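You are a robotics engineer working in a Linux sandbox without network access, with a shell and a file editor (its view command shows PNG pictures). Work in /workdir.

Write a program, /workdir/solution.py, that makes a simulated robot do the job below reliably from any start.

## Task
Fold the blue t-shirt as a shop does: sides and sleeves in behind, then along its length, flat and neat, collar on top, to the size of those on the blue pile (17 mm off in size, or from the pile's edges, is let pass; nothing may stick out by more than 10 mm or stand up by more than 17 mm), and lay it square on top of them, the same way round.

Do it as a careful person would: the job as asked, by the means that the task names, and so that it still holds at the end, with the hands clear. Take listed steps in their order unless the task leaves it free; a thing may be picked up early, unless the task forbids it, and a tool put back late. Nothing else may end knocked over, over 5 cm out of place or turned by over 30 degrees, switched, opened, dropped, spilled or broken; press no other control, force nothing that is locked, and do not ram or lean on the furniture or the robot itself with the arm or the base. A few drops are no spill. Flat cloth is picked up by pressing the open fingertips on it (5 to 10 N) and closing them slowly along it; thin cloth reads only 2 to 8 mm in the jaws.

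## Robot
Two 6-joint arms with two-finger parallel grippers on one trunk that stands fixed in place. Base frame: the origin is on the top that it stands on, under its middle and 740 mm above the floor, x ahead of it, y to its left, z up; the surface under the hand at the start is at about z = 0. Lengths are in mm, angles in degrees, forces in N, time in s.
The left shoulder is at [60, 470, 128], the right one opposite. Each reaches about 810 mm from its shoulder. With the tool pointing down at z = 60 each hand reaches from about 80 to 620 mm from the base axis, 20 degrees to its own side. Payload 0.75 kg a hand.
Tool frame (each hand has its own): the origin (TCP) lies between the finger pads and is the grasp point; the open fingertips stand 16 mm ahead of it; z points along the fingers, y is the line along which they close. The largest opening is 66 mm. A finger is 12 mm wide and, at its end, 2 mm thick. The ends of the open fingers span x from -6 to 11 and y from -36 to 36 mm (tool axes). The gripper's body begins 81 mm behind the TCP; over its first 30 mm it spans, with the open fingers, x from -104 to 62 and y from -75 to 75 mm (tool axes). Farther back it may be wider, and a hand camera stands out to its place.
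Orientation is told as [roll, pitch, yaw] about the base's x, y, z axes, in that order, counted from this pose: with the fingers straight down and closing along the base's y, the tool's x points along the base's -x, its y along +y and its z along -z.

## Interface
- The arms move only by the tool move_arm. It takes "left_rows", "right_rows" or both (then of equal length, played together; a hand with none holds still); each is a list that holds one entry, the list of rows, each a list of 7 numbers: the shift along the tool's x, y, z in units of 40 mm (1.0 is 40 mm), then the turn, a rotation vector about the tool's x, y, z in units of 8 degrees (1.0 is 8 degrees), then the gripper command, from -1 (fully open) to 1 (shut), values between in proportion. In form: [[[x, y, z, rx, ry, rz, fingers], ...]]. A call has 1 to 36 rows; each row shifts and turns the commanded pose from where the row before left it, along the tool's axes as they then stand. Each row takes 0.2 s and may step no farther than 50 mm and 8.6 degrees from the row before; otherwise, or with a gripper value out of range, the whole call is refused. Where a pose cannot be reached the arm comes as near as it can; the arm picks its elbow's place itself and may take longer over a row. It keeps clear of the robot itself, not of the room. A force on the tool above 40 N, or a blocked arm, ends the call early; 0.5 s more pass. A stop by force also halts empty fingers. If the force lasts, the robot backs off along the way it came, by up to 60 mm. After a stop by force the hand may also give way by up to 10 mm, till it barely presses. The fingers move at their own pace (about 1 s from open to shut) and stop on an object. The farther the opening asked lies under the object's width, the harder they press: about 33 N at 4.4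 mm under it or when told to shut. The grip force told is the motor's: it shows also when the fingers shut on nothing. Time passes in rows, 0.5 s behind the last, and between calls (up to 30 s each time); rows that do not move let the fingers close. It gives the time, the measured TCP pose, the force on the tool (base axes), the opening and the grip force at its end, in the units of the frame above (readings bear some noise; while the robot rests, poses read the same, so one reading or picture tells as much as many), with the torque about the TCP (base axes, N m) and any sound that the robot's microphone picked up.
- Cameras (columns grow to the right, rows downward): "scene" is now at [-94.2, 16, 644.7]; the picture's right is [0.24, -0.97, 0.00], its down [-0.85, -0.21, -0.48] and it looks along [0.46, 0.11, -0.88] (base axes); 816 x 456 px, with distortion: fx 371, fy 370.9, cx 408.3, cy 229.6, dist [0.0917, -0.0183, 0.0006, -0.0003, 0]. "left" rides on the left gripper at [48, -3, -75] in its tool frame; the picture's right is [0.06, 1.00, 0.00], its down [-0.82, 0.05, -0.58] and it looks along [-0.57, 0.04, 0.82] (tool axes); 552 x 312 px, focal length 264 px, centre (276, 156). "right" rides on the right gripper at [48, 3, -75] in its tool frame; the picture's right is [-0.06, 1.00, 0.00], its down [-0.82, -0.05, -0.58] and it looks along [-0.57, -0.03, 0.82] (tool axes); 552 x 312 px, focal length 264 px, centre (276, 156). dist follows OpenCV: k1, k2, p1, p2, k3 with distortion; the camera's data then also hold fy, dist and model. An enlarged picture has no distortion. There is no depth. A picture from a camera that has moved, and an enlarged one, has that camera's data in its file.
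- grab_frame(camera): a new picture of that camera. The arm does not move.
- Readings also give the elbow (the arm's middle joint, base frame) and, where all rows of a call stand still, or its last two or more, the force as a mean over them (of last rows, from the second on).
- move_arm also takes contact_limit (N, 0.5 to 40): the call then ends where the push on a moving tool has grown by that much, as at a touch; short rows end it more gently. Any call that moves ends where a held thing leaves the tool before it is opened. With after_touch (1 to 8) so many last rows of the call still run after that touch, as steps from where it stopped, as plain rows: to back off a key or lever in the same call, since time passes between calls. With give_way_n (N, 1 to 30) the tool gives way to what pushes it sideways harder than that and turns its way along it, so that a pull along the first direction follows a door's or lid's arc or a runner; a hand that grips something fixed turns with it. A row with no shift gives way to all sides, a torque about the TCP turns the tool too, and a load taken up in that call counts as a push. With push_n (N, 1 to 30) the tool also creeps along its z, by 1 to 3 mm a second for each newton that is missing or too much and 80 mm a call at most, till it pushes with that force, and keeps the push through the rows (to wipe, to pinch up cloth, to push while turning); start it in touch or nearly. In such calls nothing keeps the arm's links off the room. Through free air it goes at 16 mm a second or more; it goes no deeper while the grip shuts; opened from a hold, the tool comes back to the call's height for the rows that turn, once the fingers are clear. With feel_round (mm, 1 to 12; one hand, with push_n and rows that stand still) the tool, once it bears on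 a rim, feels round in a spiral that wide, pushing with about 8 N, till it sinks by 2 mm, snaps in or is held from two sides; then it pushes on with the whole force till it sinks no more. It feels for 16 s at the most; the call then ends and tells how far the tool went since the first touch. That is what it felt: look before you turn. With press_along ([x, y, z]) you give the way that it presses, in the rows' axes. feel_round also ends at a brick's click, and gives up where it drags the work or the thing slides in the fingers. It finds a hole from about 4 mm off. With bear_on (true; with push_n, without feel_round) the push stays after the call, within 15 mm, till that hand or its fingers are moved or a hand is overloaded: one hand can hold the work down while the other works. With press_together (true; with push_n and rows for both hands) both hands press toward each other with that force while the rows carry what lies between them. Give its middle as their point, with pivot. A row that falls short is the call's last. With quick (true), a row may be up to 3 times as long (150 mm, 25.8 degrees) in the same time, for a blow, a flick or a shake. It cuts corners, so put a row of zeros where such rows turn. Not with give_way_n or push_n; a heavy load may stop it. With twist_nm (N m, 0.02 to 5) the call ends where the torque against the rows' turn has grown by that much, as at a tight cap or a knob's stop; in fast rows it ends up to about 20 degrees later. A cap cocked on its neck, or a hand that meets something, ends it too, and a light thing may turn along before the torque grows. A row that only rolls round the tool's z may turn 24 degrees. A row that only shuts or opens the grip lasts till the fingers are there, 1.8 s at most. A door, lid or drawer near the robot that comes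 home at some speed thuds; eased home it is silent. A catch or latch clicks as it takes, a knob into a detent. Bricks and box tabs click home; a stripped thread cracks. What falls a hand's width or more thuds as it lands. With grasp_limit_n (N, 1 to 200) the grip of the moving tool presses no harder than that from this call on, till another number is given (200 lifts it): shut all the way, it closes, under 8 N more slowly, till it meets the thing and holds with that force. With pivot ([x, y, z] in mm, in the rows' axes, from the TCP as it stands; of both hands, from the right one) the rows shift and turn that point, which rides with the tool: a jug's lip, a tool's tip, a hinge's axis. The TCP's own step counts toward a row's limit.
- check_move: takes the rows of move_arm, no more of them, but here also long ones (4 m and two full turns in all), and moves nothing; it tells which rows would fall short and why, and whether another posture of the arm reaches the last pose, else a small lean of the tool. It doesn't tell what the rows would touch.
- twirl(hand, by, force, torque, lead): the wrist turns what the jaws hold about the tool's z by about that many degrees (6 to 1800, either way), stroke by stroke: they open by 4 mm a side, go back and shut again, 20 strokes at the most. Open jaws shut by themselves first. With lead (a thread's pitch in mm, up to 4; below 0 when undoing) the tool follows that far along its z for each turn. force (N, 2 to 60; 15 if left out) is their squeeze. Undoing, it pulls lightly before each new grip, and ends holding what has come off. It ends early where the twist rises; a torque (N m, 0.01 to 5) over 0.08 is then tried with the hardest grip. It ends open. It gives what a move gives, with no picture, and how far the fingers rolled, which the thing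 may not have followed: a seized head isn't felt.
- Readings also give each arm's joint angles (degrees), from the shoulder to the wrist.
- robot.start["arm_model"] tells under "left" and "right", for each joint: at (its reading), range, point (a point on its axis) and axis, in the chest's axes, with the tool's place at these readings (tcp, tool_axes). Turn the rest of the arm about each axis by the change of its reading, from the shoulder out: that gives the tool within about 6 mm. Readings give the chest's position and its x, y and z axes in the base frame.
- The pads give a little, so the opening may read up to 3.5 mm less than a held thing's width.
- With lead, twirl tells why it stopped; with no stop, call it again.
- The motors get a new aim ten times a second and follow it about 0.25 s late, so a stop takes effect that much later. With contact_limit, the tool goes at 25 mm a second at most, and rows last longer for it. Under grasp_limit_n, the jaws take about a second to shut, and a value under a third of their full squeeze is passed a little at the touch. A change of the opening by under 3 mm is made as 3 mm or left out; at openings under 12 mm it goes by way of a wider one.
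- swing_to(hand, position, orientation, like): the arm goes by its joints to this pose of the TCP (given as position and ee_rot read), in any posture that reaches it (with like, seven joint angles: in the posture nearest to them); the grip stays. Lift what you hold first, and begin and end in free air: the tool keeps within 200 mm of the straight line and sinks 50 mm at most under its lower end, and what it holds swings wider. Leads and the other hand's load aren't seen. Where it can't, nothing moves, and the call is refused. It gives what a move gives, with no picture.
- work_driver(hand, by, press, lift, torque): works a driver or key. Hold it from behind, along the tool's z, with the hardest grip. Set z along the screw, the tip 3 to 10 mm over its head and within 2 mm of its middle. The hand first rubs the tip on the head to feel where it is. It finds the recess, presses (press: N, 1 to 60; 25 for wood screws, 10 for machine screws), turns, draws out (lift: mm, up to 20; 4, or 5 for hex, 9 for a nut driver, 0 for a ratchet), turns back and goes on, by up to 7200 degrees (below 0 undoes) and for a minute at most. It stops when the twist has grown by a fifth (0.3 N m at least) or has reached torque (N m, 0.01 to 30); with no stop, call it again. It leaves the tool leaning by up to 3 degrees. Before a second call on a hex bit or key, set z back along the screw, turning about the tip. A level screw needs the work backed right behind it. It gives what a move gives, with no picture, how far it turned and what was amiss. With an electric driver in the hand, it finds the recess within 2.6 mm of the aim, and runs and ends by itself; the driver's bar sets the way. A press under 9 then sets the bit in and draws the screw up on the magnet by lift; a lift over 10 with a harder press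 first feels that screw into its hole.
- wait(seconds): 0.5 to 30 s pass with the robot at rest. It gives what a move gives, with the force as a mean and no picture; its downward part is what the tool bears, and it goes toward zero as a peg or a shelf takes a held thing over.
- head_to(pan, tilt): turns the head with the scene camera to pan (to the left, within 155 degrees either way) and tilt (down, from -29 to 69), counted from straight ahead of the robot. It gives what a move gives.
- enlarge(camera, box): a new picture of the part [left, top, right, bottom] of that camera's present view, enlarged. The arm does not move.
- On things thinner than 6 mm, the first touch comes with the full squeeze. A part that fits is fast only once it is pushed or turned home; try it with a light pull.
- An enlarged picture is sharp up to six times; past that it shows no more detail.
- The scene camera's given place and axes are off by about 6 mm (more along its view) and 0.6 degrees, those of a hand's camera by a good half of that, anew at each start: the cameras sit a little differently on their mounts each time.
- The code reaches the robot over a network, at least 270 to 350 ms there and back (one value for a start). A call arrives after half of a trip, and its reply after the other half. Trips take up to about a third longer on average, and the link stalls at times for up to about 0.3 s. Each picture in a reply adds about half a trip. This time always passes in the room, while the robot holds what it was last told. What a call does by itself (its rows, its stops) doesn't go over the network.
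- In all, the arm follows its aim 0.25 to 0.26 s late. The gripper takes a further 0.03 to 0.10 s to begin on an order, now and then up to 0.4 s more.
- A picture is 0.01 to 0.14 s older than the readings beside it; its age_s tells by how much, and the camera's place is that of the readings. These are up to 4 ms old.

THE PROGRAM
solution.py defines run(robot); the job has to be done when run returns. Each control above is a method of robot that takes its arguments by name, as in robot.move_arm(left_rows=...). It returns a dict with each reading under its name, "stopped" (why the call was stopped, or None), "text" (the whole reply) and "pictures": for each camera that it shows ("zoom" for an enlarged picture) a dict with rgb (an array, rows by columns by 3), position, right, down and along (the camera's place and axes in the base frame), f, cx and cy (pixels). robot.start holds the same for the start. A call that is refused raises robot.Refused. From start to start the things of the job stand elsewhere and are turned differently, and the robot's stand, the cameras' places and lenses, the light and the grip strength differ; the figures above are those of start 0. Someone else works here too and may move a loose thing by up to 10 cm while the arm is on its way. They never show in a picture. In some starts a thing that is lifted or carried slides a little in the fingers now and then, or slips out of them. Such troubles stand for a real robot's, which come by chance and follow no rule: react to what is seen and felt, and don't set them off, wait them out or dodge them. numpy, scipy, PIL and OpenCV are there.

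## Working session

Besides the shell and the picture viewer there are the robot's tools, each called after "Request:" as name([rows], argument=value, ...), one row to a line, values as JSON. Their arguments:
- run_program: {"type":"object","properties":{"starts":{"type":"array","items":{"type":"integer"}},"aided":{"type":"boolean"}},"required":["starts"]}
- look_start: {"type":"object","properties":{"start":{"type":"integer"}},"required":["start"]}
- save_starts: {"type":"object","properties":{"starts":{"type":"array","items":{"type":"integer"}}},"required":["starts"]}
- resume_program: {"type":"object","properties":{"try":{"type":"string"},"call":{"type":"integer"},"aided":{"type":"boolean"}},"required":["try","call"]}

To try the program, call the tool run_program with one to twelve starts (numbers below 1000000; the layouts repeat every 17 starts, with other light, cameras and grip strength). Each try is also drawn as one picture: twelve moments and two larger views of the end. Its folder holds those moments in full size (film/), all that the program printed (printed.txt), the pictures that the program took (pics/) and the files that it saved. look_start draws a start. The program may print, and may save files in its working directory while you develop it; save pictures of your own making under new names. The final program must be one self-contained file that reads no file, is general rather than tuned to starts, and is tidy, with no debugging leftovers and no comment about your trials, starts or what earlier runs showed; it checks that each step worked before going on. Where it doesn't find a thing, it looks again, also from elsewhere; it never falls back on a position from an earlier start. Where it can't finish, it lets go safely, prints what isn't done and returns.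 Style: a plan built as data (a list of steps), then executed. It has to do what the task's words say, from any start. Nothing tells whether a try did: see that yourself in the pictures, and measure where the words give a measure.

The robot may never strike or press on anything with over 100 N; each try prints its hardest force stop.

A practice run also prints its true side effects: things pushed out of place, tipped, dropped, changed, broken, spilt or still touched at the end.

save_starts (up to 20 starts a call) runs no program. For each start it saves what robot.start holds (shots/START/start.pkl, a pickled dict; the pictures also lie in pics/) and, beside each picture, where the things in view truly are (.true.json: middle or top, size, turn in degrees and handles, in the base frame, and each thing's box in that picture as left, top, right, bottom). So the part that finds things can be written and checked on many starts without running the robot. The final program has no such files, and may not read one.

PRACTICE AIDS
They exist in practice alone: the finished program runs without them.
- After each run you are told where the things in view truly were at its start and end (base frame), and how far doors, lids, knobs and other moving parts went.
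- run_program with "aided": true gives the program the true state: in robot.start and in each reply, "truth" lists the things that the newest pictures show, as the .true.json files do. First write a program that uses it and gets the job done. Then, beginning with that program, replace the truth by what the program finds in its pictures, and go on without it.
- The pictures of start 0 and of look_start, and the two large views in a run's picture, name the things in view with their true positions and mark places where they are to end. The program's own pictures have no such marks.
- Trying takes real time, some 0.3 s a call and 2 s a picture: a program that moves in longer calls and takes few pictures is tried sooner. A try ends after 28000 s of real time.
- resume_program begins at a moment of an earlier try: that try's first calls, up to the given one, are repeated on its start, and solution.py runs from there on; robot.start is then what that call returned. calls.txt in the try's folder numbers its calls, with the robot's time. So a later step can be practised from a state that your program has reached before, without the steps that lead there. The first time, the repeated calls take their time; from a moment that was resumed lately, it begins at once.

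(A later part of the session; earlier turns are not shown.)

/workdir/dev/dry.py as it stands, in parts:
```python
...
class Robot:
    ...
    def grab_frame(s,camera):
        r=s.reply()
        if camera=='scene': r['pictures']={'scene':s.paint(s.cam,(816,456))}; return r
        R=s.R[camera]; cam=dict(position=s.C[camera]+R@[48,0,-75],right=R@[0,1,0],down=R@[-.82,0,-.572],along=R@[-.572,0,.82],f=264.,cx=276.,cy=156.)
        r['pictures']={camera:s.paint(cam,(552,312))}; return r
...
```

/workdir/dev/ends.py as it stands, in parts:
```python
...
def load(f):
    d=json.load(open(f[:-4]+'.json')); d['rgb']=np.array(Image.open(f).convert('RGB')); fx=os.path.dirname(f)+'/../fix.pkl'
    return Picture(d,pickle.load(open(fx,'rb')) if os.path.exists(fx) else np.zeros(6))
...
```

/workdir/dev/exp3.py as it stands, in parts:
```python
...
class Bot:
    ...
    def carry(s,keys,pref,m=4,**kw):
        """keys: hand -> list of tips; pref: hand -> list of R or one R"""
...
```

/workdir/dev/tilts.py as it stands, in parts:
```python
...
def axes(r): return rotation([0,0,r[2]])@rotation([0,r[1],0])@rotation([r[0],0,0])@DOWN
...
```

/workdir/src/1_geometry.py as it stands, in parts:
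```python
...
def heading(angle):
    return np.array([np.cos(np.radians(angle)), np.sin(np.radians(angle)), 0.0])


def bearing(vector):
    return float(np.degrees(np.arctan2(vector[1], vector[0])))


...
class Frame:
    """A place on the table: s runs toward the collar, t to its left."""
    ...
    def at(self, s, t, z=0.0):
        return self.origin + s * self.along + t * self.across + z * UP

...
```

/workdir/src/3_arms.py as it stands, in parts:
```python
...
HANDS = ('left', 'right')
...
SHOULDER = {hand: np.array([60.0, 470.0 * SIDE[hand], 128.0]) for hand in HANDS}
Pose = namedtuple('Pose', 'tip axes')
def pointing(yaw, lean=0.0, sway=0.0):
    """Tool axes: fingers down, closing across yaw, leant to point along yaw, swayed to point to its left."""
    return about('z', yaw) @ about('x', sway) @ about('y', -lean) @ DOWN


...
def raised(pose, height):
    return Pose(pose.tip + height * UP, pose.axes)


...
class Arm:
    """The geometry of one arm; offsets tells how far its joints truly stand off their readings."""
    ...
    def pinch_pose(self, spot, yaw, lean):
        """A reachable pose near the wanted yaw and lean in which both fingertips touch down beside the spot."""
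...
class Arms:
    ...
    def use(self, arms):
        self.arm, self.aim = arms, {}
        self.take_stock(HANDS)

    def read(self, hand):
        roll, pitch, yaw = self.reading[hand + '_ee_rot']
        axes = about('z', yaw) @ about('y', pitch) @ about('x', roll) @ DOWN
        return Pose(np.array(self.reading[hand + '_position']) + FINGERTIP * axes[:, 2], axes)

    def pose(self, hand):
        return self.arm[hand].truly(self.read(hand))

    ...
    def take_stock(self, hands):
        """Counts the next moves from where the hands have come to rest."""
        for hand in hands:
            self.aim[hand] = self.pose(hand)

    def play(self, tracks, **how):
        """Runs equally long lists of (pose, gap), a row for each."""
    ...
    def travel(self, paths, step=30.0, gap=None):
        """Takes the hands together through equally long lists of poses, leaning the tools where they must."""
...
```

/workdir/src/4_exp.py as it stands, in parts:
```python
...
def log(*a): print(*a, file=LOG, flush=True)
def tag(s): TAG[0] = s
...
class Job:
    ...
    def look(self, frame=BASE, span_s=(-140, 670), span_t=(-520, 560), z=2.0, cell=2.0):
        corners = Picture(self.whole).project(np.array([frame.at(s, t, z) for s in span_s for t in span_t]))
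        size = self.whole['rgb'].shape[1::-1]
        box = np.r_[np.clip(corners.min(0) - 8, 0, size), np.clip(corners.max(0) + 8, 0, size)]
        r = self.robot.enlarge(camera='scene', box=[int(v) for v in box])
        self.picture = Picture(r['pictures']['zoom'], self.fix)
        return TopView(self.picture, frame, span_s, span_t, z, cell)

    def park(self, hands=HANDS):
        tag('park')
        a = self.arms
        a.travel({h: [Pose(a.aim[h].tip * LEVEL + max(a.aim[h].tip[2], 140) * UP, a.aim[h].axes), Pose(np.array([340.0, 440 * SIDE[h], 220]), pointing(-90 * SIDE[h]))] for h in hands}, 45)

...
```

```bash
cd /workdir && cat src/3_arms.py
```

```text
# ---------------------------------------------------------------- arms

HANDS = ('left', 'right')
SIDE = {'left': 1, 'right': -1}
DOWN = np.diag([-1.0, 1.0, -1.0])
FINGERTIP, WRIST_TO_TIP, UPPER_ARM, FOREARM = 16.0, 215.7, 305.9, 300.0
SHOULDER = {hand: np.array([60.0, 470.0 * SIDE[hand], 128.0]) for hand in HANDS}

Pose = namedtuple('Pose', 'tip axes')


def pointing(yaw, lean=0.0, sway=0.0):
    """Tool axes: fingers down, closing across yaw, leant to point along yaw, swayed to point to its left."""
    return about('z', yaw) @ about('x', sway) @ about('y', -lean) @ DOWN


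def between(a, b, share):
    return Pose(a.tip + share * (b.tip - a.tip), a.axes @ rotation(share * turn_between(a.axes, b.axes)))


def raised(pose, height):
    return Pose(pose.tip + height * UP, pose.axes)


def tool_directions():
    a, b = (grid.ravel() for grid in np.meshgrid(*[np.arange(-100, 100.1, 2.5)] * 2))
    tilt = np.hypot(a, b)
    scale = np.sin(np.radians(tilt)) / np.maximum(tilt, 1e-9)
    return np.c_[a * scale, b * scale, -np.cos(np.radians(tilt))][tilt <= 100]


DIRECTIONS = tool_directions()


def arm_angles(wrist):
    """For wrists, counted from the shoulder: the arm's bearing, and the upper arm's and forearm's angles from upright."""
    x, y, z = wrist.T
    span = np.clip(np.linalg.norm(wrist, axis=-1), 60, 605)
    upper = np.arctan2(np.hypot(x, y), z) - np.arccos((UPPER_ARM ** 2 + span ** 2 - FOREARM ** 2) / (2 * UPPER_ARM * span))
    lower = upper + np.pi - np.arccos((UPPER_ARM ** 2 + FOREARM ** 2 - span ** 2) / (2 * UPPER_ARM * FOREARM))
    return np.arctan2(y, x), upper, lower


class Arm:
    """The geometry of one arm; offsets tells how far its joints truly stand off their readings."""

    def __init__(self, hand, offsets=np.zeros(6)):
        self.side, self.shoulder, self.offsets = SIDE[hand], SHOULDER[hand], offsets

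    def joints(self, pose):
        swing, upper, lower = np.degrees(arm_angles(pose.tip - WRIST_TO_TIP * pose.axes[:, 2] - self.shoulder))
        wrist = (about('z', swing) @ about('y', lower)).T @ pose.axes
        roll, twist = bearing(wrist[:, 2]), bearing(wrist[2] * (-1, 1, 1))
        return np.array([swing, upper, lower - upper, roll, np.degrees(np.arccos(np.clip(wrist[2, 2], -1, 1))), twist])

    def forward(self, joints):
        swing, upper, elbow, roll, bend, twist = joints
        first = about('z', swing) @ about('y', upper)
        second = first @ about('y', elbow)
        axes = second @ about('z', roll) @ about('y', bend) @ about('z', twist)
        return Pose(self.shoulder + UPPER_ARM * first[:, 2] + FOREARM * second[:, 2] + WRIST_TO_TIP * axes[:, 2], axes)

    def bent(self, pose, by):
        joints = self.joints(pose)
        before, after = self.forward(joints), self.forward(joints + by)
        return Pose(pose.tip + after.tip - before.tip, after.axes)

    def truly(self, read):
        return self.bent(read, self.offsets)

    def as_read(self, pose):
        return self.bent(pose, -self.offsets)

    def slack(self, tip, directions):
        """Room to spare, in mm, with the tool along each direction; below 0 the arm cannot get there."""
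        wrist = tip - directions * WRIST_TO_TIP - self.shoulder
        out, stretch = np.hypot(wrist[:, 0], wrist[:, 1]), np.linalg.norm(wrist, axis=1)
        swing, upper, lower = arm_angles(wrist)
        forward = np.cos(swing) * directions[:, 0] + np.sin(swing) * directions[:, 1]
        bend = np.degrees(np.arccos(np.clip(np.sin(lower) * forward + np.cos(lower) * directions[:, 2], -1, 1)))
        droop = np.degrees(np.arctan2(forward, directions[:, 2]) % (2 * np.pi) - lower)
        swing, upper = np.degrees(swing) - self.offsets[0], np.degrees(upper) - self.offsets[1]
        return np.min([595 - stretch, stretch - 170, out - 120, 3 * (120 - bend), 2 * (droop - 10), 5 * (79 - upper),
                       np.radians(74.5 + self.side * swing) * out], axis=0)

    def reaches(self, pose):
        return self.slack(pose.tip, pose.axes[None, :, 2])[0] >= 0

    def within_reach(self, pose):
        """The pose, leant no more than the arm needs to get there."""
        if self.reaches(pose):
            return pose
        direction = pose.axes[:, 2]
        best = DIRECTIONS[np.argmax(DIRECTIONS @ direction + 0.2 * np.minimum(self.slack(pose.tip, DIRECTIONS), 0))]
        axis = np.cross(direction, best)
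        sine = max(np.linalg.norm(axis), 1e-9)
        return Pose(pose.tip, rotation(axis / sine * np.degrees(np.arctan2(sine, direction @ best))) @ pose.axes)

    def pinch_pose(self, spot, yaw, lean):
        """A reachable pose near the wanted yaw and lean in which both fingertips touch down beside the spot."""
        options = [(turn, tilt) for turn in range(-45, 46, 3) for tilt in range(-36, 49, 3)]
        axes = np.array([pointing(yaw + turn, tilt) for turn, tilt in options])
        room = np.min([self.slack(spot + z * UP, axes[:, :, 2]) for z in (-12, 45)], axis=0) - 6
        cost = np.array([2 * abs(turn) + abs(tilt - lean) for turn, tilt in options]) - 20 * np.minimum(room, 0)
        best = np.argmin(cost)
        return Pose(spot - (2.5 + 5 * np.tanh(options[best][1] / 10)) * axes[best][:, 0], axes[best])


Sighting = namedtuple('Sighting', 'hand joints camera rays noise')


def sighting(hand, read, picture, outline, z):
    """The rays from a hand's camera to the cloth's edge near the outline, in the tool's axes; None if it shows little."""
    rays = picture.rays(cloth_edge(picture.rgb))
    rays /= np.linalg.norm(rays, axis=1, keepdims=True)
    rays = rays[rays[:, 2] < -0.4]
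    span = (z - picture.position[2]) / rays[:, 2]
    near = np.flatnonzero(outline.distance(meet_plane(picture.position, rays, z)) < 25 + 0.12 * span)
    if len(near) < 80:
        return None
    near = near[::len(near) // 150 + 1]
    return Sighting(hand, Arm(hand).joints(read), (picture.position - read.tip) @ read.axes, rays[near] @ read.axes,
                    0.5 + 0.003 * span[near] / -rays[near, 2])


def calibrate(sightings, outline, z):
    """Both arms with their joints' offsets, the frame in which the outline truly lies, and the share of rays that fit."""
    first = {'left': 3, 'right': 15}
    arm_spread = [1.5, 1, 1, 3, 2.5, 3] + [2.2] * 3 + [0.2] * 3

    def place(x):
        points = []
        for seen in sightings:
            offsets, mount = x[first[seen.hand]:][:12].reshape(2, 6)
            tip, axes = Arm(seen.hand).forward(seen.joints + offsets)
            points.append(meet_plane(tip + axes @ (seen.camera + mount[:3]), seen.rays @ (axes @ rotation(mount[3:])).T, z))
        return Frame(x[:2], x[2]).local(np.vstack(points))

    noise = np.concatenate([seen.noise for seen in sightings])
    x = outline.fit(place, [8, 8, 0.6] + 2 * arm_spread, noise, rounds=24, worth=15 * len(sightings))
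    arms = {hand: Arm(hand, x[first[hand]:][:6]) for hand in HANDS}
    return arms, Frame(x[:2], x[2]), float(np.mean(outline.distance(place(x)) < 2.5 * noise))


class Arms:
    """Moves the fingertips of both hands through true poses."""

    def __init__(self, robot):
        self.robot, self.reading = robot, robot.start
        self.gap = {hand: self.opening(hand) for hand in HANDS}
        self.use({hand: Arm(hand) for hand in HANDS})

    def use(self, arms):
        self.arm, self.aim = arms, {}
        self.take_stock(HANDS)

    def read(self, hand):
        roll, pitch, yaw = self.reading[hand + '_ee_rot']
        axes = about('z', yaw) @ about('y', pitch) @ about('x', roll) @ DOWN
        return Pose(np.array(self.reading[hand + '_position']) + FINGERTIP * axes[:, 2], axes)

    def pose(self, hand):
        return self.arm[hand].truly(self.read(hand))

    def opening(self, hand):
        return self.reading[hand + '_gripper_width']

    def take_stock(self, hands):
        """Counts the next moves from where the hands have come to rest."""
        for hand in hands:
            self.aim[hand] = self.pose(hand)

    def play(self, tracks, **how):
        """Runs equally long lists of (pose, gap), a row for each."""
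        count = len(next(iter(tracks.values())))
        for first in range(0, count, 36):
            rows = {hand + '_rows': [[self.row(hand, *item) for item in track[first:first + 36]]]
                    for hand, track in tracks.items()}
            self.reading = self.robot.move_arm(**rows, **how)
            log_move(self, tracks)  # DEV
            if self.reading['stopped'] or 'out of reach' in self.reading['text']:
                self.take_stock(tracks)
                return False
        return True

    def row(self, hand, pose, gap):
        last, new = self.arm[hand].as_read(self.aim[hand]), self.arm[hand].as_read(pose)
        shift = last.axes.T @ (new.tip - last.tip - FINGERTIP * (new.axes[:, 2] - last.axes[:, 2]))
        self.aim[hand], self.gap[hand] = pose, gap
        return [*map(float, shift / 40), *map(float, turn_between(last.axes, new.axes) / 8), float(np.clip(1 - gap / 33, -1, 1))]

    def travel(self, paths, step=30.0, gap=None):
        """Takes the hands together through equally long lists of poses, leaning the tools where they must."""
        keys = {hand: [self.aim[hand]] for hand in paths}
        for hand, path in paths.items():
            for a, b in zip([self.aim[hand]] + path, path):
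                keys[hand] += [self.arm[hand].within_reach(between(a, b, share)) for share in (0.25, 0.5, 0.75, 1.0)]
        effort = np.max([[max(np.linalg.norm(b.tip - a.tip) / step, np.linalg.norm(turn_between(a.axes, b.axes)) / 7.5, 1e-4)
                          for a, b in zip(path, path[1:])] for path in keys.values()], axis=0)
        clock = np.r_[0, np.cumsum(effort)]
        marks = np.interp(np.linspace(0, clock[-1], int(np.ceil(clock[-1])) + 1)[1:], clock, np.arange(len(clock)))
        starts = np.minimum(marks.astype(int), len(effort) - 1)
        return self.play({hand: [(between(path[i], path[i + 1], mark - i), self.gap[hand] if gap is None else gap)
                                 for i, mark in zip(starts, marks)] for hand, path in keys.items()})

    def arrive(self, goals, within=2.5, tries=3):
        """Makes up for what the soft joints left short of the goals."""
        for _ in range(tries):
            self.take_stock(goals)
            off = {hand: [goal] for hand, goal in goals.items() if np.linalg.norm(goal.tip - self.aim[hand].tip) > within}
            if not off:
                return True
            self.travel(off, 15)
        self.take_stock(goals)
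        return False

    def shift(self, shifts, step=30.0, gap=None):
        return self.travel({hand: [Pose(self.aim[hand].tip + by, self.aim[hand].axes)] for hand, by in shifts.items()}, step, gap)
```

```bash
cd /workdir && cat src/4_exp.py
```

```text
import time, pickle
LOG = open('log.txt', 'w'); TAG = ['']; T0 = [time.time()]; RAW = []
def log(*a): print(*a, file=LOG, flush=True)
def tag(s): TAG[0] = s
def r1(a): return np.round(a, 1).tolist()
def log_move(arms, tracks):
    r = arms.reading; log(f"{TAG[0]} n={len(next(iter(tracks.values())))} t={r['time_s']} real={time.time()-T0[0]:.0f}" + (f" STOP {r['stopped']}" if r['stopped'] else ''))
    for h in tracks:
        p = arms.pose(h); log(f"   {h[0]} aim={r1(arms.aim[h].tip)} lag={r1(p.tip-arms.aim[h].tip)} F={r[h+'_contact_force']} w={r[h+'_gripper_width']} gf={r[h+'_gripper_force']} r={r[h+'_ee_rot']} q={np.round(r[h+'_joint angles']).astype(int).tolist()}")
    for l in r['text'].split('\n'):
        if any(k in l for k in ('reach', 'sound', 'left the', 'slip')): log('   !!', l)
class Spy:
    def __init__(self, robot): self.robot, self.start, self.Refused = robot, robot.start, robot.Refused; RAW.append(('start', '', {}, {k: v for k, v in robot.start.items() if k != 'pictures'}))
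    def __getattr__(self, name):
        def call(**kw):
            r = getattr(self.robot, name)(**kw); RAW.append((name, TAG[0], kw, {k: v for k, v in r.items() if k != 'pictures'})); return r
        return call
LAY = [(136,-213),(253,-287),(182,-240),(108,-236),(192,-231),(168,-257),(214,-211),(250,-201),(169,-247),(201,-236),(212,-159),(134,-231),(263,-305),(160,-218),(100,-195),(246,-283),(72,-223)]
LAY2 = [(290,169),(291,87),(279,216),(299,110),(276,220),(277,122),(293,178),(289,208),(306,121),(286,111),(284,219),(288,166),(271,131),(262,162),(276,171),(276,142),(248,188)]

VIEWS = [(170, -60, -60, 10, -20, 150), (330, -70, -20, -20, 15, 260), (330, 70, 30, 20, 20, 140), (170, 70, 65, -10, -15, 270),
         (250, 0, 50, 25, -25, 200), (300, 0, 0, 0, 0, 290), (200, 0, -35, 25, 25, 230), (330, 0, -65, -5, 0, 130)]


class Job:
    def __init__(self, robot):
        self.robot, self.arms, self.fix = robot, Arms(robot), np.zeros(6)
        self.whole = None

    def look(self, frame=BASE, span_s=(-140, 670), span_t=(-520, 560), z=2.0, cell=2.0):
        corners = Picture(self.whole).project(np.array([frame.at(s, t, z) for s in span_s for t in span_t]))
        size = self.whole['rgb'].shape[1::-1]
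        box = np.r_[np.clip(corners.min(0) - 8, 0, size), np.clip(corners.max(0) + 8, 0, size)]
        r = self.robot.enlarge(camera='scene', box=[int(v) for v in box])
        self.picture = Picture(r['pictures']['zoom'], self.fix)
        return TopView(self.picture, frame, span_s, span_t, z, cell)

    def park(self, hands=HANDS):
        tag('park')
        a = self.arms
        a.travel({h: [Pose(a.aim[h].tip * LEVEL + max(a.aim[h].tip[2], 140) * UP, a.aim[h].axes), Pose(np.array([340.0, 440 * SIDE[h], 220]), pointing(-90 * SIDE[h]))] for h in hands}, 45)

    def tune(self, shirt, outline):
        a, seen = self.arms, []
        for h in HANDS:
            for s, t, turn, lean, sway, distance in VIEWS:
                spot = shirt.at(s, t); axes = pointing(bearing(spot - SHOULDER[h]) + turn, lean, sway)
                tip = np.maximum(spot - axes @ (-0.35, 0, 0.94) * distance, (150, -1000, 110))
                tag('view'); a.travel({h: [Pose(tip, axes)]}, 45)
                seen.append(sighting(h, a.read(h), Picture(self.robot.grab_frame(camera=h)['pictures'][h]), outline, 2))
            a.take_stock([h]); self.park([h])
        arms, frame, ok = calibrate([x for x in seen if x], outline, 2)
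        log('tune', sum(x is not None for x in seen), ok, r1(frame.origin), frame.yaw, r1(arms['left'].offsets), r1(arms['right'].offsets))
        a.use(arms)
        given, fixed = Picture(self.whole), Picture(self.whole, self.fix)
        self.fix = np.r_[(frame.at(*fixed.position) - given.position) @ given.axes, turn_between(given.axes, about('z', frame.yaw) @ fixed.axes)]

    def squeeze(self, grips, gap, force):
        a = self.arms
        down = np.mean([-grips[h].axes[2] for h in grips], axis=0)
        how = dict(push_n=force, press_along=[float(v) for v in down / np.linalg.norm(down)])
        def still(gaps): return {h: [(a.aim[h], w) for w in gaps] for h in grips}
        for n in range(4):
            before = {h: a.pose(h).tip[2] for h in grips}
            tag('press'); a.play(still([gap] * (9 if n == 0 else 4)), **how)
            if n and all(before[h] - a.pose(h).tip[2] < 0.8 for h in grips): break
        self.held.update({h: a.pose(h).tip for h in grips})
        tag('close'); a.play(still(list(np.linspace(gap, 0, int(gap / 15) + 2)[1:])), **how)
        tag('firm'); a.play(still([0]), grasp_limit_n=24)

    def pinch(self, grips, gap, force, least):
        a = self.arms
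        grips = dict(grips); self.held = {}
        def over(height, hands=grips): return {h: raised(grips[h], height) for h in hands}
        def path(*heights, hands=grips): return {h: [over(z)[h] for z in heights] for h in hands}
        tag('over'); a.travel(path(110, 40), 45, gap); a.take_stock(grips)
        todo, story = list(grips), []
        for attempt in range(3):
            tag('near'); a.travel(path(10, hands=todo), 10); a.arrive(over(10, todo), 3, 2)
            self.squeeze({h: grips[h] for h in todo}, gap, force + 2 * attempt)
            a.take_stock(todo)
            log('   off', {h: r1(self.held[h] - grips[h].tip) for h in todo})
            for h in todo: self.robot.grab_frame(camera=h)
            story.append(' '.join(f"{h[0]}{a.opening(h)}/{a.reading[h + '_gripper_force']:.0f}" for h in todo))
            todo = [h for h in todo if a.opening(h) < least]
            if not todo or attempt == 2: break
            tag('reopen'); a.play({h: [(a.aim[h], 20)] for h in todo}, grasp_limit_n=200)
            a.shift({h: 60 * UP for h in todo}, 20); a.take_stock(todo)
            for h in todo: grips[h] = Pose(grips[h].tip + (5, -10)[attempt] * grips[h].axes[:, 0] * LEVEL, grips[h].axes)
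            a.travel(path(30, hands=todo), 10, gap); a.take_stock(todo)
        print('w', ' > '.join(story), end=' '); log('story', story)
        self.slid = {h: self.held[h] - grips[h].tip for h in grips}
        return min(a.opening(h) for h in grips) > .8

    def release(self, hands, gap, rise=50, wipe=None):
        a = self.arms
        tag('open'); a.play({h: [(a.aim[h], gap)] for h in hands}, grasp_limit_n=200)
        paths = {h: [raised(a.aim[h], rise)] for h in hands}
        if wipe is not None:
            paths = {h: [Pose(a.aim[h].tip + wipe + z * UP, a.aim[h].axes) for z in (0, rise)] for h in hands}
        tag('up'); a.travel(paths, 20)

    def snap(self): self.robot.grab_frame(camera='scene')

    def panel(self, frame, span, z, name):
        view = self.look(frame, span, (-190, 190), z, 1.0)
        p = Panel(min(view.patches(), key=lambda q: np.linalg.norm(q.centre - frame.at(np.mean(span), 0)[:2])), frame.yaw)
        msg = f"{name}: o={r1(p.frame.origin[:2])} yaw={p.frame.yaw:.1f} L={p.length:.0f} w0={p.base_width:.0f} w1={p.width_at(p.length):.0f} out={p.sticks_out:.0f} skew={p.skew*180:.0f}"
        log(msg); print(msg)
        return p


def run(robot):
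    try: attempt(Spy(robot))
    finally: pickle.dump(RAW, open('raw.pkl', 'wb'))


def attempt(robot):
    j = Job(robot); a = j.arms
    robot.head_to(pan=0, tilt=64); j.park()
    j.whole = robot.grab_frame(camera='scene')['pictures']['scene']; pic = Picture(j.whole)
    patches = TopView(pic, BASE, (-140, 670), (-520, 560), 2, 2).patches()
    shirt, miss = fit_open_shirt(patches[0]); around = patches[1].centre
    patch = j.look(shirt, (-20, 470), (-280, 280), 2, 1.5).patches()[0]
    shirt, miss = fit_open_shirt(patch); j.fix = scene_fix(j.picture, patch, shirt, 2)
    patch = TopView(Picture(j.picture.data, j.fix), shirt, (-20, 470), (-280, 280), 2, 1.0).patches()[0]
    j.tune(shirt, Outline(patch.corners))
    shirt, miss2 = fit_open_shirt(j.look(shirt, (-40, 490), (-300, 300), 2, 1.5).patches()[0])
    log('shirt', r1(shirt.origin), shirt.yaw, miss, miss2, 'fix', r1(j.fix))
    pp = j.look(Frame(around, 0), (-200, 170), (-170, 200), 32, 1).patches()
    pp = min(pp, key=lambda q: np.linalg.norm(q.centre - around)); pile = Panel(pp, collar_bearing(pp))
    log('pile', r1(pile.frame.at(pile.length / 2, 0)), pile.frame.yaw, pile.length, pile.width, r1(pile.frame.local(pp.print).mean(0)))
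    k = int(np.argmin(np.linalg.norm(np.array(LAY2) - shirt.at(232, 0)[:2], axis=1) + np.linalg.norm(np.array(LAY) - pile.frame.at(pile.length / 2, 0)[:2], axis=1)))
    pickle.dump(j.fix, open('fix.pkl', 'wb'))
    V = VARIANTS.get(k, VARIANTS[None]); print(k, *V.values())
    # sides
    grips = {'left': a.arm['left'].pinch_pose(shirt.at(402, -85, 2), shirt.yaw, 0), 'right': a.arm['right'].pinch_pose(shirt.at(24, -87, 2), shirt.yaw + 180, 15)}
    tag('turn'); a.travel({'left': [Pose(shirt.at(404, 60, 170), pointing(shirt.yaw))], 'right': [Pose(np.array([260., -80, 190]), pointing(120))]}, 45, 42)
    if not j.pinch(grips, 42, 6, 2.0): return
    s_at = {h: shirt.local(j.held[h])[0] for h in HANDS}; log('held', {h: r1(shirt.local(j.held[h])) for h in HANDS})
    W = Frame((125, 0), 0)
    axes = {h: rotation([0, 0, -shirt.yaw]) @ grips[h].axes for h in HANDS}
    def line(keys, step=30, within=3):
        paths = {h: [Pose(W.at(s_at[h] + (V['taut'] if h == 'left' else 0), key[h][0], key[h][1]), axes[h]) for key in keys] for h in HANDS}
        a.travel(paths, step); tag('arrive'); a.arrive({h: paths[h][-1] for h in HANDS}, within, 2)
    def both(t, z, dl=0): return {'left': (t + dl, z), 'right': (t, z)}
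    turn = {'left': 168.0, 'right': 166.0}; want = {'left': 172, 'right': 176}; dl = V['dl']
    tag('hang'); line([both(80, 220), both(10, 364), both(-24, 364, dl)], 35, 6)
    for again in (1,):
        tag('lay1'); line([{h: (turn[h] + 4 + (dl if h == 'left' else 0), turn[h]) for h in HANDS}])
        tag('lay2'); line([both(12, 12)], 25)
        view = j.look(W, (-30, 480), (-40, 260), 5, 1.0); patch = view.patches(4000)
        edge = W.local(np.vstack([p.edge[p.free] for p in patch])); edge = edge[(edge[:, 1] > 120) & (edge[:, 0] > 30) & (edge[:, 0] < 390)]
        slope, offset = line_through(*edge.T); got = {'right': offset + slope * 24, 'left': offset + slope * 400}
        print(f"edge {got['right']:.0f} {got['left']:.0f}", end=' '); log('edge', got)
        if again or max(abs(got[h] - want[h]) for h in HANDS) < 7: break
        tag('back'); line([{h: (turn[h] + 4, turn[h] + 4) for h in HANDS}, {h: (turn[h] - 50, turn[h] + 60) for h in HANDS}], 35, 20)
        for h in HANDS: turn[h] += np.clip(want[h] - got[h], -25, 25)
    j.release(HANDS, 22); j.park()
    strip = j.panel(W.moved(0, 88), (-40, 490), 4, 'strip')
    # length
    gap, fold = V['gap'], strip.length - 232
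    lean = {'left': 48, 'right': 39} if V['inset'] > 40 else {'left': 40, 'right': 30}
    half = {h: max(strip.width_at(fold) / 2 - V['inset'], 28) + 3 for h in HANDS}
    grips = {h: a.arm[h].pinch_pose(strip.frame.at(fold, SIDE[h] * half[h], 8), strip.frame.yaw - 90 * SIDE[h], lean[h]) for h in HANDS}
    if not j.pinch(grips, gap, 8, 4.0): return
    at = {h: strip.frame.local(j.held[h]) for h in HANDS}; log('held', {h: r1(at[h]) for h in HANDS}, 'fold', fold)
    mid = np.mean([at[h][0] for h in HANDS]); free = strip.length - mid - gap / 2
    def pair(F, s, z, more=0): return {h: Pose(F.at(s, at[h][1] + SIDE[h] * V['spread'], z), pointing(F.yaw - 90 * SIDE[h], lean[h] + SIDE[h] * more)) for h in HANDS}
    def go(keys, step=30, within=4):
        a.travel({h: [key[h] for key in keys] for h in HANDS}, step); tag('arrive')
        a.arrive({h: a.arm[h].within_reach(keys[-1][h]) for h in HANDS}, within, 2)
    if V['low']:
        F, z = strip.frame, free - V['low']; roll = {35: 65, 70: 170}[V['low']]
        tag('lift'); go([pair(F, mid, z)], 25, 4); j.look(strip.frame, (mid - 200, mid + 200), (-150, 150), 100, 2)
        tag('carry'); go([pair(F, mid - roll, z)], 25, 6); j.snap()
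        tag('lay'); go([pair(F, mid - 215, 45), pair(F, mid - 235, 16)], 22, 3); j.look(F, (-60, 320), (-170, 170), 12, 1.0)
        j.release(HANDS, 30); j.park(); j.look(F, (-60, 320), (-170, 170), 12, 1.0); return
    C = pile.frame.moved(pile.length / 2); top = 42; left = a.arm['left']
    end = 121 - free
    def easy(pose):
        got = left.within_reach(pose)
        return left.slack(got.tip, got.axes[None, :, 2])[0] > -3 and got.axes[2, 2] < -0.48 and np.linalg.norm(turn_between(pose.axes, got.axes)) < 38
    short = next(d for d in range(0, 200, 2) if easy(pair(C, end + d, top + 12, 5)['left']))
    drag = short - 6 if short > 10 else 0
    Q = C.moved(short, drag * -at['right'][1] / 105)
    def can(s, t): return left.slack(pair(Q.moved(0, t), s, top + free - 8)['left'].tip, DIRECTIONS).max() > 2
    start = next((s for s in range(128, 104, -2) if can(s, 0)), 106); aside = next(d for d in range(0, 200, 2) if can(start, d))
    print('short', short, 'start', start, 'aside', aside); log('short', short, 'start', start, 'aside', aside, 'C', r1(C.origin), C.yaw, 'free', free)
    tag('lift'); go([pair(strip.frame, mid, free + 75)], 30, 6); j.look(strip.frame, (mid - 200, mid + 200), (-150, 150), 150, 2)
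    tag('carry'); go([pair(Q.moved(0, aside), start, top + free + 25, 10)]); j.snap()
    tag('lay'); go([pair(Q.moved(0, aside), start, top + free - 8, 10), pair(Q, end + 110, top + 85, 10), pair(Q, end + 35, top + 32, 8), pair(Q, end, top + 21, 5)], 22, 3)
    j.look(C, (-170, 230), (-170, 170), 55, 1.0)
    wipe = -V['wipe'] * C.along if V['wipe'] else None
    if drag:
        j.release(['left'], 30); j.park(['left'])
        goal = Pose(pair(C, end + 6, top + 23)['right'].tip, pair(C, end, top, 5)['right'].axes)
        tag('drag'); a.travel({'right': [goal]}, 12); a.arrive({'right': a.arm['right'].within_reach(goal)}, 3)
        j.look(C, (-170, 230), (-170, 170), 55, 1.0)
        j.release(['right'], 30, wipe=wipe)
    else:
        j.release(HANDS, 30, wipe=wipe)
    j.park()
    j.look(C, (-170, 230), (-170, 170), 55, 1.0); j.snap()
    log('time', a.reading['time_s'], 'real', round(time.time() - T0[0]))

VARIANTS = {None: dict(taut=0, dl=16, gap=52, inset=26, spread=4, wipe=0, low=0)}
for k, inset, spread, low, gap in ((4, 60, 2, 0, 52), (2, 60, 2, 0, 64), (10, 60, 5, 0, 52), (6, 60, 8, 0, 52), (7, 48, 4, 0, 52), (8, 48, 7, 0, 64), (9, 60, 5, 0, 44),
                         (0, 28, 4, 35, 52), (3, 28, 4, 70, 52), (1, 60, 4, 35, 52), (11, 45, 4, 35, 52), (13, 55, 4, 70, 52)):
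    VARIANTS[k] = dict(taut=-4, dl=12, gap=gap, inset=inset, spread=spread, wipe=20, low=low)
```

```bash
cd /workdir && ls runs | tail -30; cat dev/ends.py dev/stage.py dev/truth.py dev/own.py
```

```text
010_start0
010_start10
010_start14
010_start4
010_start5
010_start9
011_start0
011_start1
011_start10
011_start11
011_start12
011_start13
011_start14
011_start15
011_start16
011_start3
011_start4
011_start5
012_start0
012_start1
012_start10
012_start11
012_start13
012_start2
012_start3
012_start4
012_start6
012_start7
012_start8
012_start9
"""ends.py run idx starts... : top views in the pile's frame; idx = index of zoom picture"""
import sys,glob,json,pickle,numpy as np,cv2,importlib.util,os
from PIL import Image
exec(open('/workdir/src/1_geometry.py').read()); exec(open('/workdir/src/2_vision.py').read())
PILE=[(136,-213,18),(253,-287,-2),(182,-240,7),(108,-236,-4),(192,-231,1),(168,-257,-24),(214,-211,-16),(250,-201,8),(169,-247,-2),(201,-236,-23),(212,-159,14),(134,-231,-8),(263,-305,-24),(160,-218,18),(89,-184,-2),(246,-283,27),(72,-223,18)]
def load(f):
    d=json.load(open(f[:-4]+'.json')); d['rgb']=np.array(Image.open(f).convert('RGB')); fx=os.path.dirname(f)+'/../fix.pkl'
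    return Picture(d,pickle.load(open(fx,'rb')) if os.path.exists(fx) else np.zeros(6))
if __name__=='__main__':
    run,idx=sys.argv[1:3]; ims=[]; cols=int(os.environ.get('COLS',6)); c=float(os.environ.get('CELL',1.05)); far=int(os.environ.get('FAR',230))
    for s in sys.argv[3:]:
        fs=sorted(glob.glob(f'/workdir/runs/{run}_start{s}/pics/*_zoom.png')); P=PILE[int(s.rstrip('t'))%17]; Z=float(os.environ.get('Z',50))
        if s.endswith('t'): P=(190,83,0); Z=13; fs=sorted(glob.glob(f'/workdir/runs/{run}_start{s[:-1]}/pics/*_zoom.png'))
        for i in idx.split(','):
            if not -len(fs)<=int(i)<len(fs): continue
            v=TopView(load(fs[int(i)]),Frame(P[:2],P[2]),(-140,far),(-140,140),Z,c); im=v.rgb.copy()
            px=lambda s_,t_:(int((t_+140)/c),int((s_+140)/c))
            cv2.rectangle(im,px(-114.5,-94.5),px(114.5,94.5),(255,255,0),1); im=im[::-1,::-1].copy()
            cv2.putText(im,f'{s}:{i}',(4,16),0,.55,(255,255,255),2); ims.append(im)
    while len(ims)%cols: ims.append(ims[0]*0)
    Image.fromarray(np.vstack([np.hstack(ims[i:i+cols]) for i in range(0,len(ims),cols)])).save('/tmp/t.png')
"""stage.py run kind starts... : kind strip|hold|hang|carry|laid"""
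import sys,glob,pickle,os,numpy as np,cv2
sys.argv,args=sys.argv[:1],sys.argv[1:]
exec(open('/workdir/dev/ends.py').read().split("if __name__")[0])
run,kinds,starts=args[0],args[1].split(','),args[2:]; ims=[]; cols=int(os.environ.get('COLS',6)); c=float(os.environ.get('CELL',1.1))
for s in starts:
    d=f'/workdir/runs/{run}_start{s}'; raw=pickle.load(open(d+'/raw.pkl','rb')); zs=sorted(glob.glob(d+'/pics/*_zoom.png')); tags=[]; last=''
    for name,tag,kw,r in raw:
        if name=='move_arm' and tag not in('arrive','park','up'): last=tag
        if name=='enlarge': tags.append(last)
    for kind in kinds:
        tag,idx=(kind.split(':')+['0'])[:2]; fs=[f for f,t in zip(zs,tags) if t==tag]
        if not -len(fs)<=int(idx)<len(fs): continue
        p=load(fs[int(idx)])
        if os.environ.get('RAWPIC'): im=cv2.resize(p.rgb,None,fx=1/c,fy=1/c); w=int(os.environ['RAWPIC']); o=max(0,(im.shape[1]-w)//2); im=im[:,o:o+w]; im=cv2.copyMakeBorder(im,0,int(460/c)-im.shape[0],0,w-im.shape[1],0)
        else: im=TopView(p,Frame((125,88),0),(-30,480),(-145,145),5,c).rgb[::-1,::-1].copy(); [cv2.line(im,(int((145+t)/c),0),(int((145+t)/c),999),(255,255,0),1) for t in(-88,88)]
        cv2.putText(im,f'{s}:{kind}',(4,16),0,.55,(255,255,255),2); ims.append(im)
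while len(ims)%cols: ims.append(ims[0]*0)
Image.fromarray(np.vstack([np.hstack(ims[i:i+cols]) for i in range(0,len(ims),cols)])).save('/tmp/t.png')
import sys,pickle,glob,numpy as np
for d in sorted(glob.glob(f'/workdir/runs/{sys.argv[1]}_start*'),key=lambda d:int(d.split('start')[-1])):
    raw=pickle.load(open(d+'/raw.pkl','rb')); T=[r[3]['truth'] for r in raw if r[3].get('truth')][-1]
    s=[t for t in T if t['name']=='blue t-shirt']
    if s: print(d.split('start')[-1],{k:v for k,v in s[0].items() if k in('top_z','corners')})
"""own.py run starts: hem corners and sleeve tips relative to the neck (along, across, z) at each enlarge"""
import sys,pickle,numpy as np
for s in sys.argv[2:]:
    raw=pickle.load(open(f'/workdir/runs/{sys.argv[1]}_start{s}/raw.pkl','rb')); last=''; on=False
    for name,tag,kw,r in raw:
        if name=='move_arm' and tag not in('arrive','park','up'): last=tag
        on|=last=='lay2'
        t=[t for t in r.get('truth',[]) if t['name']=='blue t-shirt']
        if on and name in('enlarge',) and t and last!='lay2':
            t=t[0]; n=np.array(t['neck']); print(s,last,'neck',n.astype(int),' '.join(str((np.array(c)-n*[1,1,0]).astype(int)) for c in t['own_corners']),'top',t['top_z'])
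```

View /workdir/start0/pics/000_scene.png

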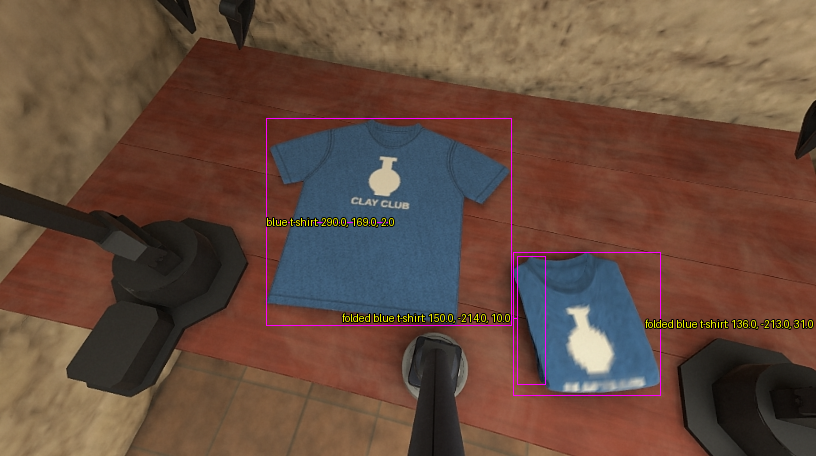

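```bash
cd /workdir && COLS=6 FAR=170 python3 dev/ends.py 012 -1 4 2 10 6 7 8 9 0t 3t 1t 11t 13t && python3 dev/truth.py 012; cat runs/012_start0/printed.txt | tail -20
```

```text
0 {'corners': [[102.0, 165.0, 31.0], [100.0, 1.0, 19.0], [286.0, -28.0, 9.0], [306.0, 165.0, 7.0]], 'top_z': 37.0}
1 {'corners': [[93.0, 167.0, 21.0], [92.0, 7.0, 13.0], [275.0, -13.0, 7.0], [292.0, 170.0, 12.0]], 'top_z': 37.0}
2 {'corners': [[277.0, -144.0, 72.0], [89.0, -180.0, 63.0], [103.0, -340.0, 60.0], [290.0, -333.0, 55.0]], 'top_z': 83.0}
3 {'corners': [[93.0, 163.0, 14.0], [91.0, 4.0, 16.0], [278.0, -14.0, 7.0], [291.0, 164.0, 9.0]], 'top_z': 39.0}
4 {'corners': [[291.0, -149.0, 54.0], [87.0, -157.0, 62.0], [98.0, -329.0, 63.0], [295.0, -333.0, 48.0]], 'top_z': 77.0}
6 {'corners': [[128.0, -103.0, 64.0], [89.0, -267.0, 61.0], [270.0, -323.0, 46.0], [325.0, -159.0, 65.0]], 'top_z': 83.0}
7 {'corners': [[333.0, -129.0, 60.0], [146.0, -134.0, 55.0], [140.0, -291.0, 69.0], [341.0, -296.0, 55.0]], 'top_z': 86.0}
8 {'corners': [[74.0, -172.0, 65.0], [65.0, -332.0, 71.0], [261.0, -354.0, 67.0], [278.0, -193.0, 78.0]], 'top_z': 81.0}
9 {'corners': [[152.0, -134.0, 50.0], [70.0, -284.0, 63.0], [248.0, -370.0, 66.0], [314.0, -152.0, 38.0]], 'top_z': 79.0}
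10 {'corners': [[281.0, -69.0, 51.0], [106.0, -98.0, 54.0], [124.0, -263.0, 59.0], [313.0, -247.0, 42.0]], 'top_z': 90.0}
11 {'corners': [[98.0, 165.0, 20.0], [93.0, 5.0, 17.0], [291.0, -6.0, 10.0], [309.0, 161.0, 10.0]], 'top_z': 40.0}
13 {'corners': [[96.0, 169.0, 26.0], [89.0, 4.0, 23.0], [271.0, -18.0, 11.0], [294.0, 154.0, 12.0]], 'top_z': 42.0}
0 -4 12 52 28 4 20 35
w l3.6/21 r3.6/21 edge 170 161 strip: o=[129.0, 86.0] yaw=-1.3 L=443 w0=169 w1=172 out=2 skew=-12
w l5.7/20 r6.6/20 
```

View /tmp/t.png

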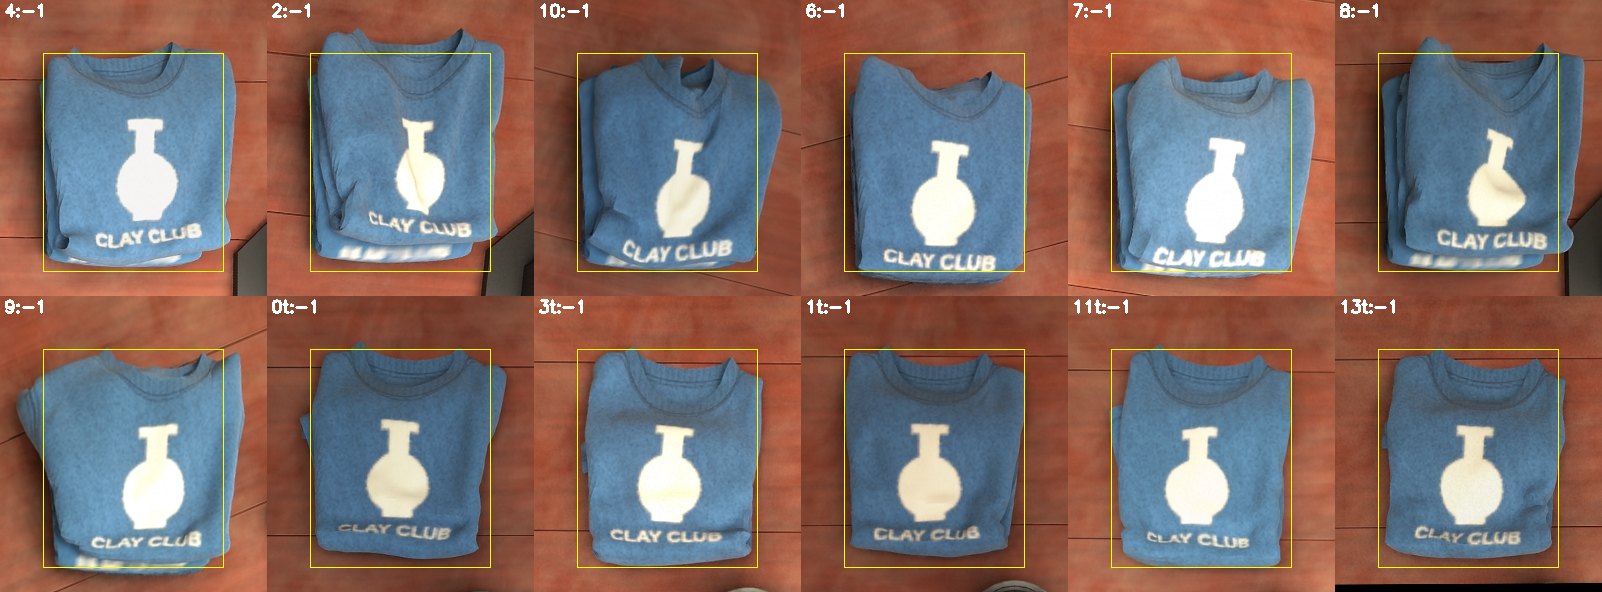

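```bash
cd /workdir && ls runs/012_start6 runs/012_start6/film; tail -12 runs/012_start6/calls.txt | cut -c1-200; grep -E "^tune|^short|^pile" runs/012_start6/log.txt; python3 - <<'E'
import pickle
raw=pickle.load(open('runs/012_start6/raw.pkl','rb'))
print(raw[-1][3]['truth'])
E
```

```text
runs/012_start6:
calls.txt
film
film.png
fix.pkl
log.txt
pics
printed.txt
raw.pkl
solution.py

runs/012_start6/film:
00_0s.png
01_12s.png
02_30s.png
03_43s.png
04_54s.png
05_68s.png
06_87s.png
07_99s.png
08_112s.png
09_130s.png
10_153s.png
11_160s.png
77 141.9 s move_arm
78 143.0 s move_arm
79 144.2 s move_arm
80 144.6 s grab_frame
81 148.7 s move_arm
82 149.8 s move_arm
83 150.2 s enlarge
84 152.8 s move_arm
85 154.7 s move_arm
86 158.5 s move_arm
87 159.0 s enlarge
88 159.6 s grab_frame
tune 16 0.9551463644948064 [-0.7, -2.1, 0.0] -1.2084433234567484 [-0.3, 0.6, -0.2, 0.1, -0.7, -2.4] [-1.8, -0.5, 0.6, 3.3, 2.0, -2.3]
pile [205.6, -211.9, 0.0] -15.734084031085501 222.8558556862021 177.77593765761327 [58.4, 2.6]
short 0 start 128 aside 0 C [205.6, -211.9, 0.0] -15.734084031085501 free 205.17018804315103
[{'name': 'blue t-shirt', 'centre': [198.0, -206.0, 57.0], 'corners': [[128.0, -103.0, 64.0], [89.0, -267.0, 61.0], [270.0, -323.0, 46.0], [325.0, -159.0, 65.0]], 'top_z': 83.0, 'own_corners': [[273.0, -205.0, 63.0], [280.0, -267.0, 51.0], [251.0, -172.0, 74.0], [247.0, -238.0, 55.0]], 'lies_open': 0.26, 'neck': [294.0, -237.0, 44.0]}, {'name': 'folded blue t-shirt', 'centre': [214.0, -211.0, 31.0], 'size': [189.0, 229.0, 21.0], 'yaw': -106.0, 'tilt': 0, 'foot_top_z': [21.0, 42.0]}, {'name': 'folded blue t-shirt', 'centre': [221.0, -222.0, 10.0], 'size': [189.0, 229.0, 21.0], 'yaw': -108.0, 'tilt': 0, 'foot_top_z': [-2.0, 22.0]}]
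```

View /workdir/runs/012_start6/film.png

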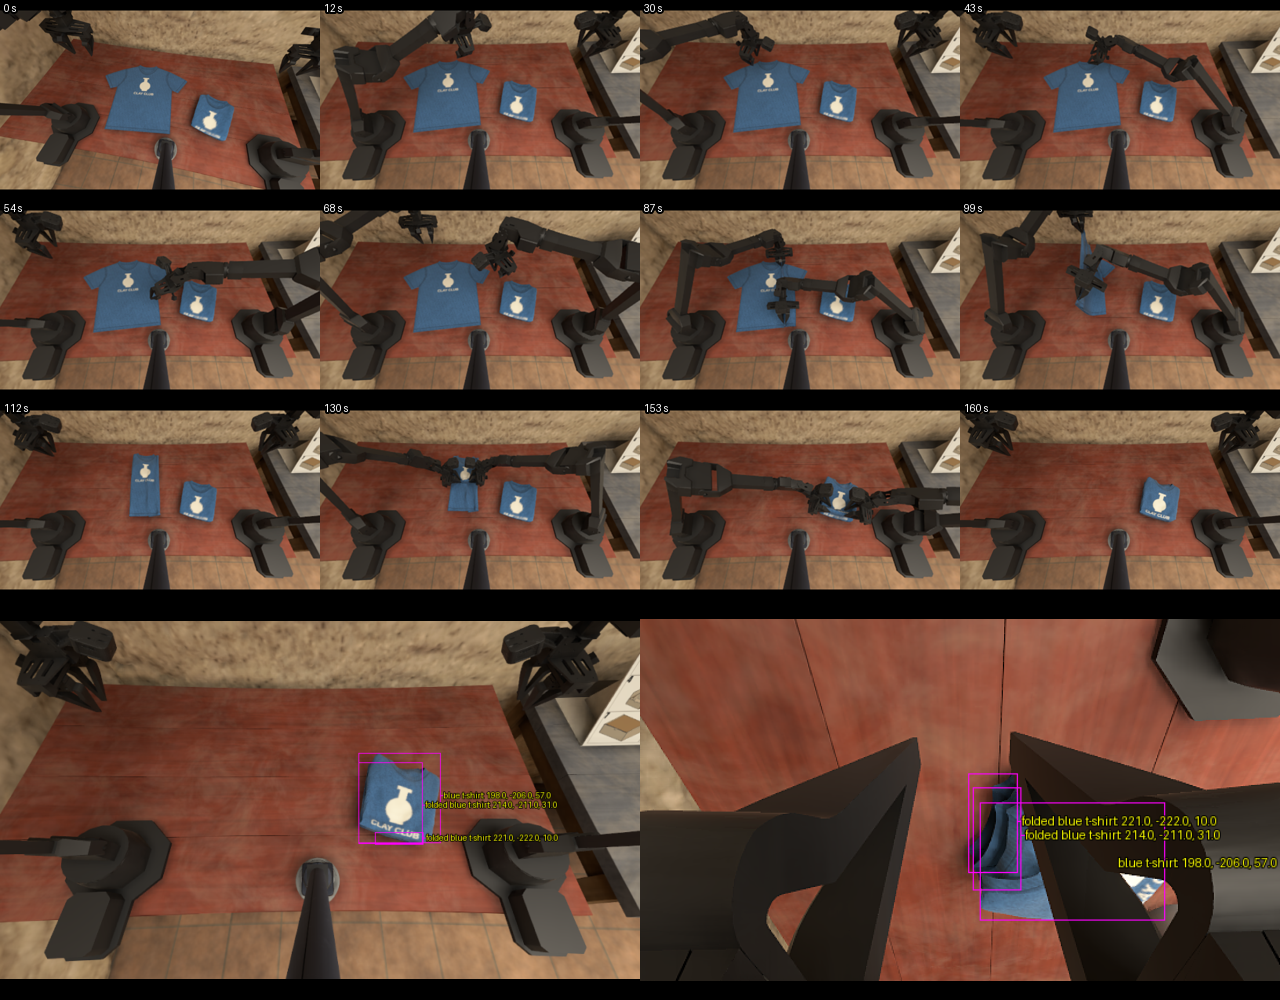

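```bash
cd /workdir && cp src/4_exp.py dev/exp8.py && python3 - <<'E'
s=open('src/4_exp.py').read()
i=s.index('def attempt(robot)')
open('src/4_job.py','w').write(s[:i])
open('src/5_exp.py','w').write(s[i:])
E
rm src/4_exp.py; mv src/4_probe.py dev/probe.py
cat > build.sh <<'E'
cat src/1_geometry.py src/2_vision.py src/3_arms.py src/4_job.py src/5_${1:-exp}.py > solution.py
[ -n "$2" ] && python3 dev/carry.py $2 >> solution.py
E
cat > dev/carry.py <<'E'
"""prints the calibration of an earlier try as a literal, for resumed practice"""
import sys,re,pickle,numpy as np
d='/workdir/runs/'+sys.argv[1]; L=open(d+'/log.txt').read().split('\n')
t=[l for l in L if l.startswith('tune')][0]; v=re.findall(r'\[[^\]]*\]',t)
p=[l for l in L if l.startswith('pile')][0]; c=re.findall(r'\[[^\]]*\]',p)[0]; yaw=p.split(']')[1].split()[0]
print(f"\nKNOWN = dict(left={v[1]}, right={v[2]}, fix={np.round(pickle.load(open(d+'/fix.pkl','rb')),2).tolist()}, pile=({c}, {yaw}))")
E
cat >> src/4_job.py <<'E'
def resumed(robot):
    j = Job(robot); j.arms.use({h: Arm(h, np.array(KNOWN[h])) for h in HANDS}); j.fix = np.array(KNOWN['fix']); pickle.dump(j.fix, open('fix.pkl', 'wb'))
    j.whole = robot.grab_frame(camera='scene')['pictures']['scene']
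    return j, Frame(*KNOWN['pile'])
def top_z(r):
    t = [t for t in r.get('truth', []) if t['name'] == 'blue t-shirt']
    return t[0]['top_z'] if t else None
STEREO = []
def stereo(j, C, z, hand='right'):
    a = j.arms; yaw = bearing(C.origin - SHOULDER[hand]); yaw += -40 if hand == 'right' else 0; axes = pointing(yaw, -10); views = []
    for u, v in ((0, 0), (0, 45), (-40, 0), (0, -45), (40, 0)):
        tip = C.at(0, 0, z + 205) + heading(yaw) * (u - 135) + heading(yaw + 90) * v
        tag('stereo'); a.travel({hand: [Pose(tip, axes)]}, 45, 66)
        d = j.robot.grab_frame(camera=hand)['pictures'][hand]; read, true = a.read(hand), a.pose(hand); R = true.axes @ read.axes.T
        views.append(dict(d, position=true.tip + R @ (np.array(d['position']) - read.tip), **{k: R @ np.array(d[k]) for k in ('right', 'down', 'along')}))
    STEREO.append((C.origin, C.yaw, z, views)); pickle.dump(STEREO, open('stereo.pkl', 'wb'))


E
cat > src/5_pat.py <<'E'
def attempt(robot):
    j, C = resumed(robot); a = j.arms
    stereo(j, C, 65)
    for s, t in [(-95, -55), (-95, 0), (-95, 55), (-20, 55), (-20, -55), (55, -55), (55, 55), (55, 0)]:
        p = a.arm['right'].pinch_pose(C.at(s, t, 52), C.yaw if s < -50 else C.yaw + 90, 0)
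        tag('pat'); a.travel({'right': [raised(p, 50)]}, 45, 50); a.take_stock(['right']); a.travel({'right': [raised(p, 3)]}, 15)
        a.play({'right': [(a.aim['right'], 50)] * 6}, push_n=6); z = a.pose('right').tip[2]; a.take_stock(['right'])
        a.travel({'right': [raised(p, 55)]}, 20)
        print(s, t, round(z), top_z(robot.grab_frame(camera='scene')), end=' | ')
    stereo(j, C, 65); j.park(); j.look(C, (-170, 230), (-170, 170), 55, 1.0)
E
sh build.sh pat 012_start6; tail -2 solution.py
```

```text
KNOWN = dict(left=[-0.3, 0.6, -0.2, 0.1, -0.7, -2.4], right=[-1.8, -0.5, 0.6, 3.3, 2.0, -2.3], fix=[0.22, -3.1, -9.71, -0.27, 0.61, 1.09], pile=([205.6, -211.9, 0.0], -15.734084031085501))
```

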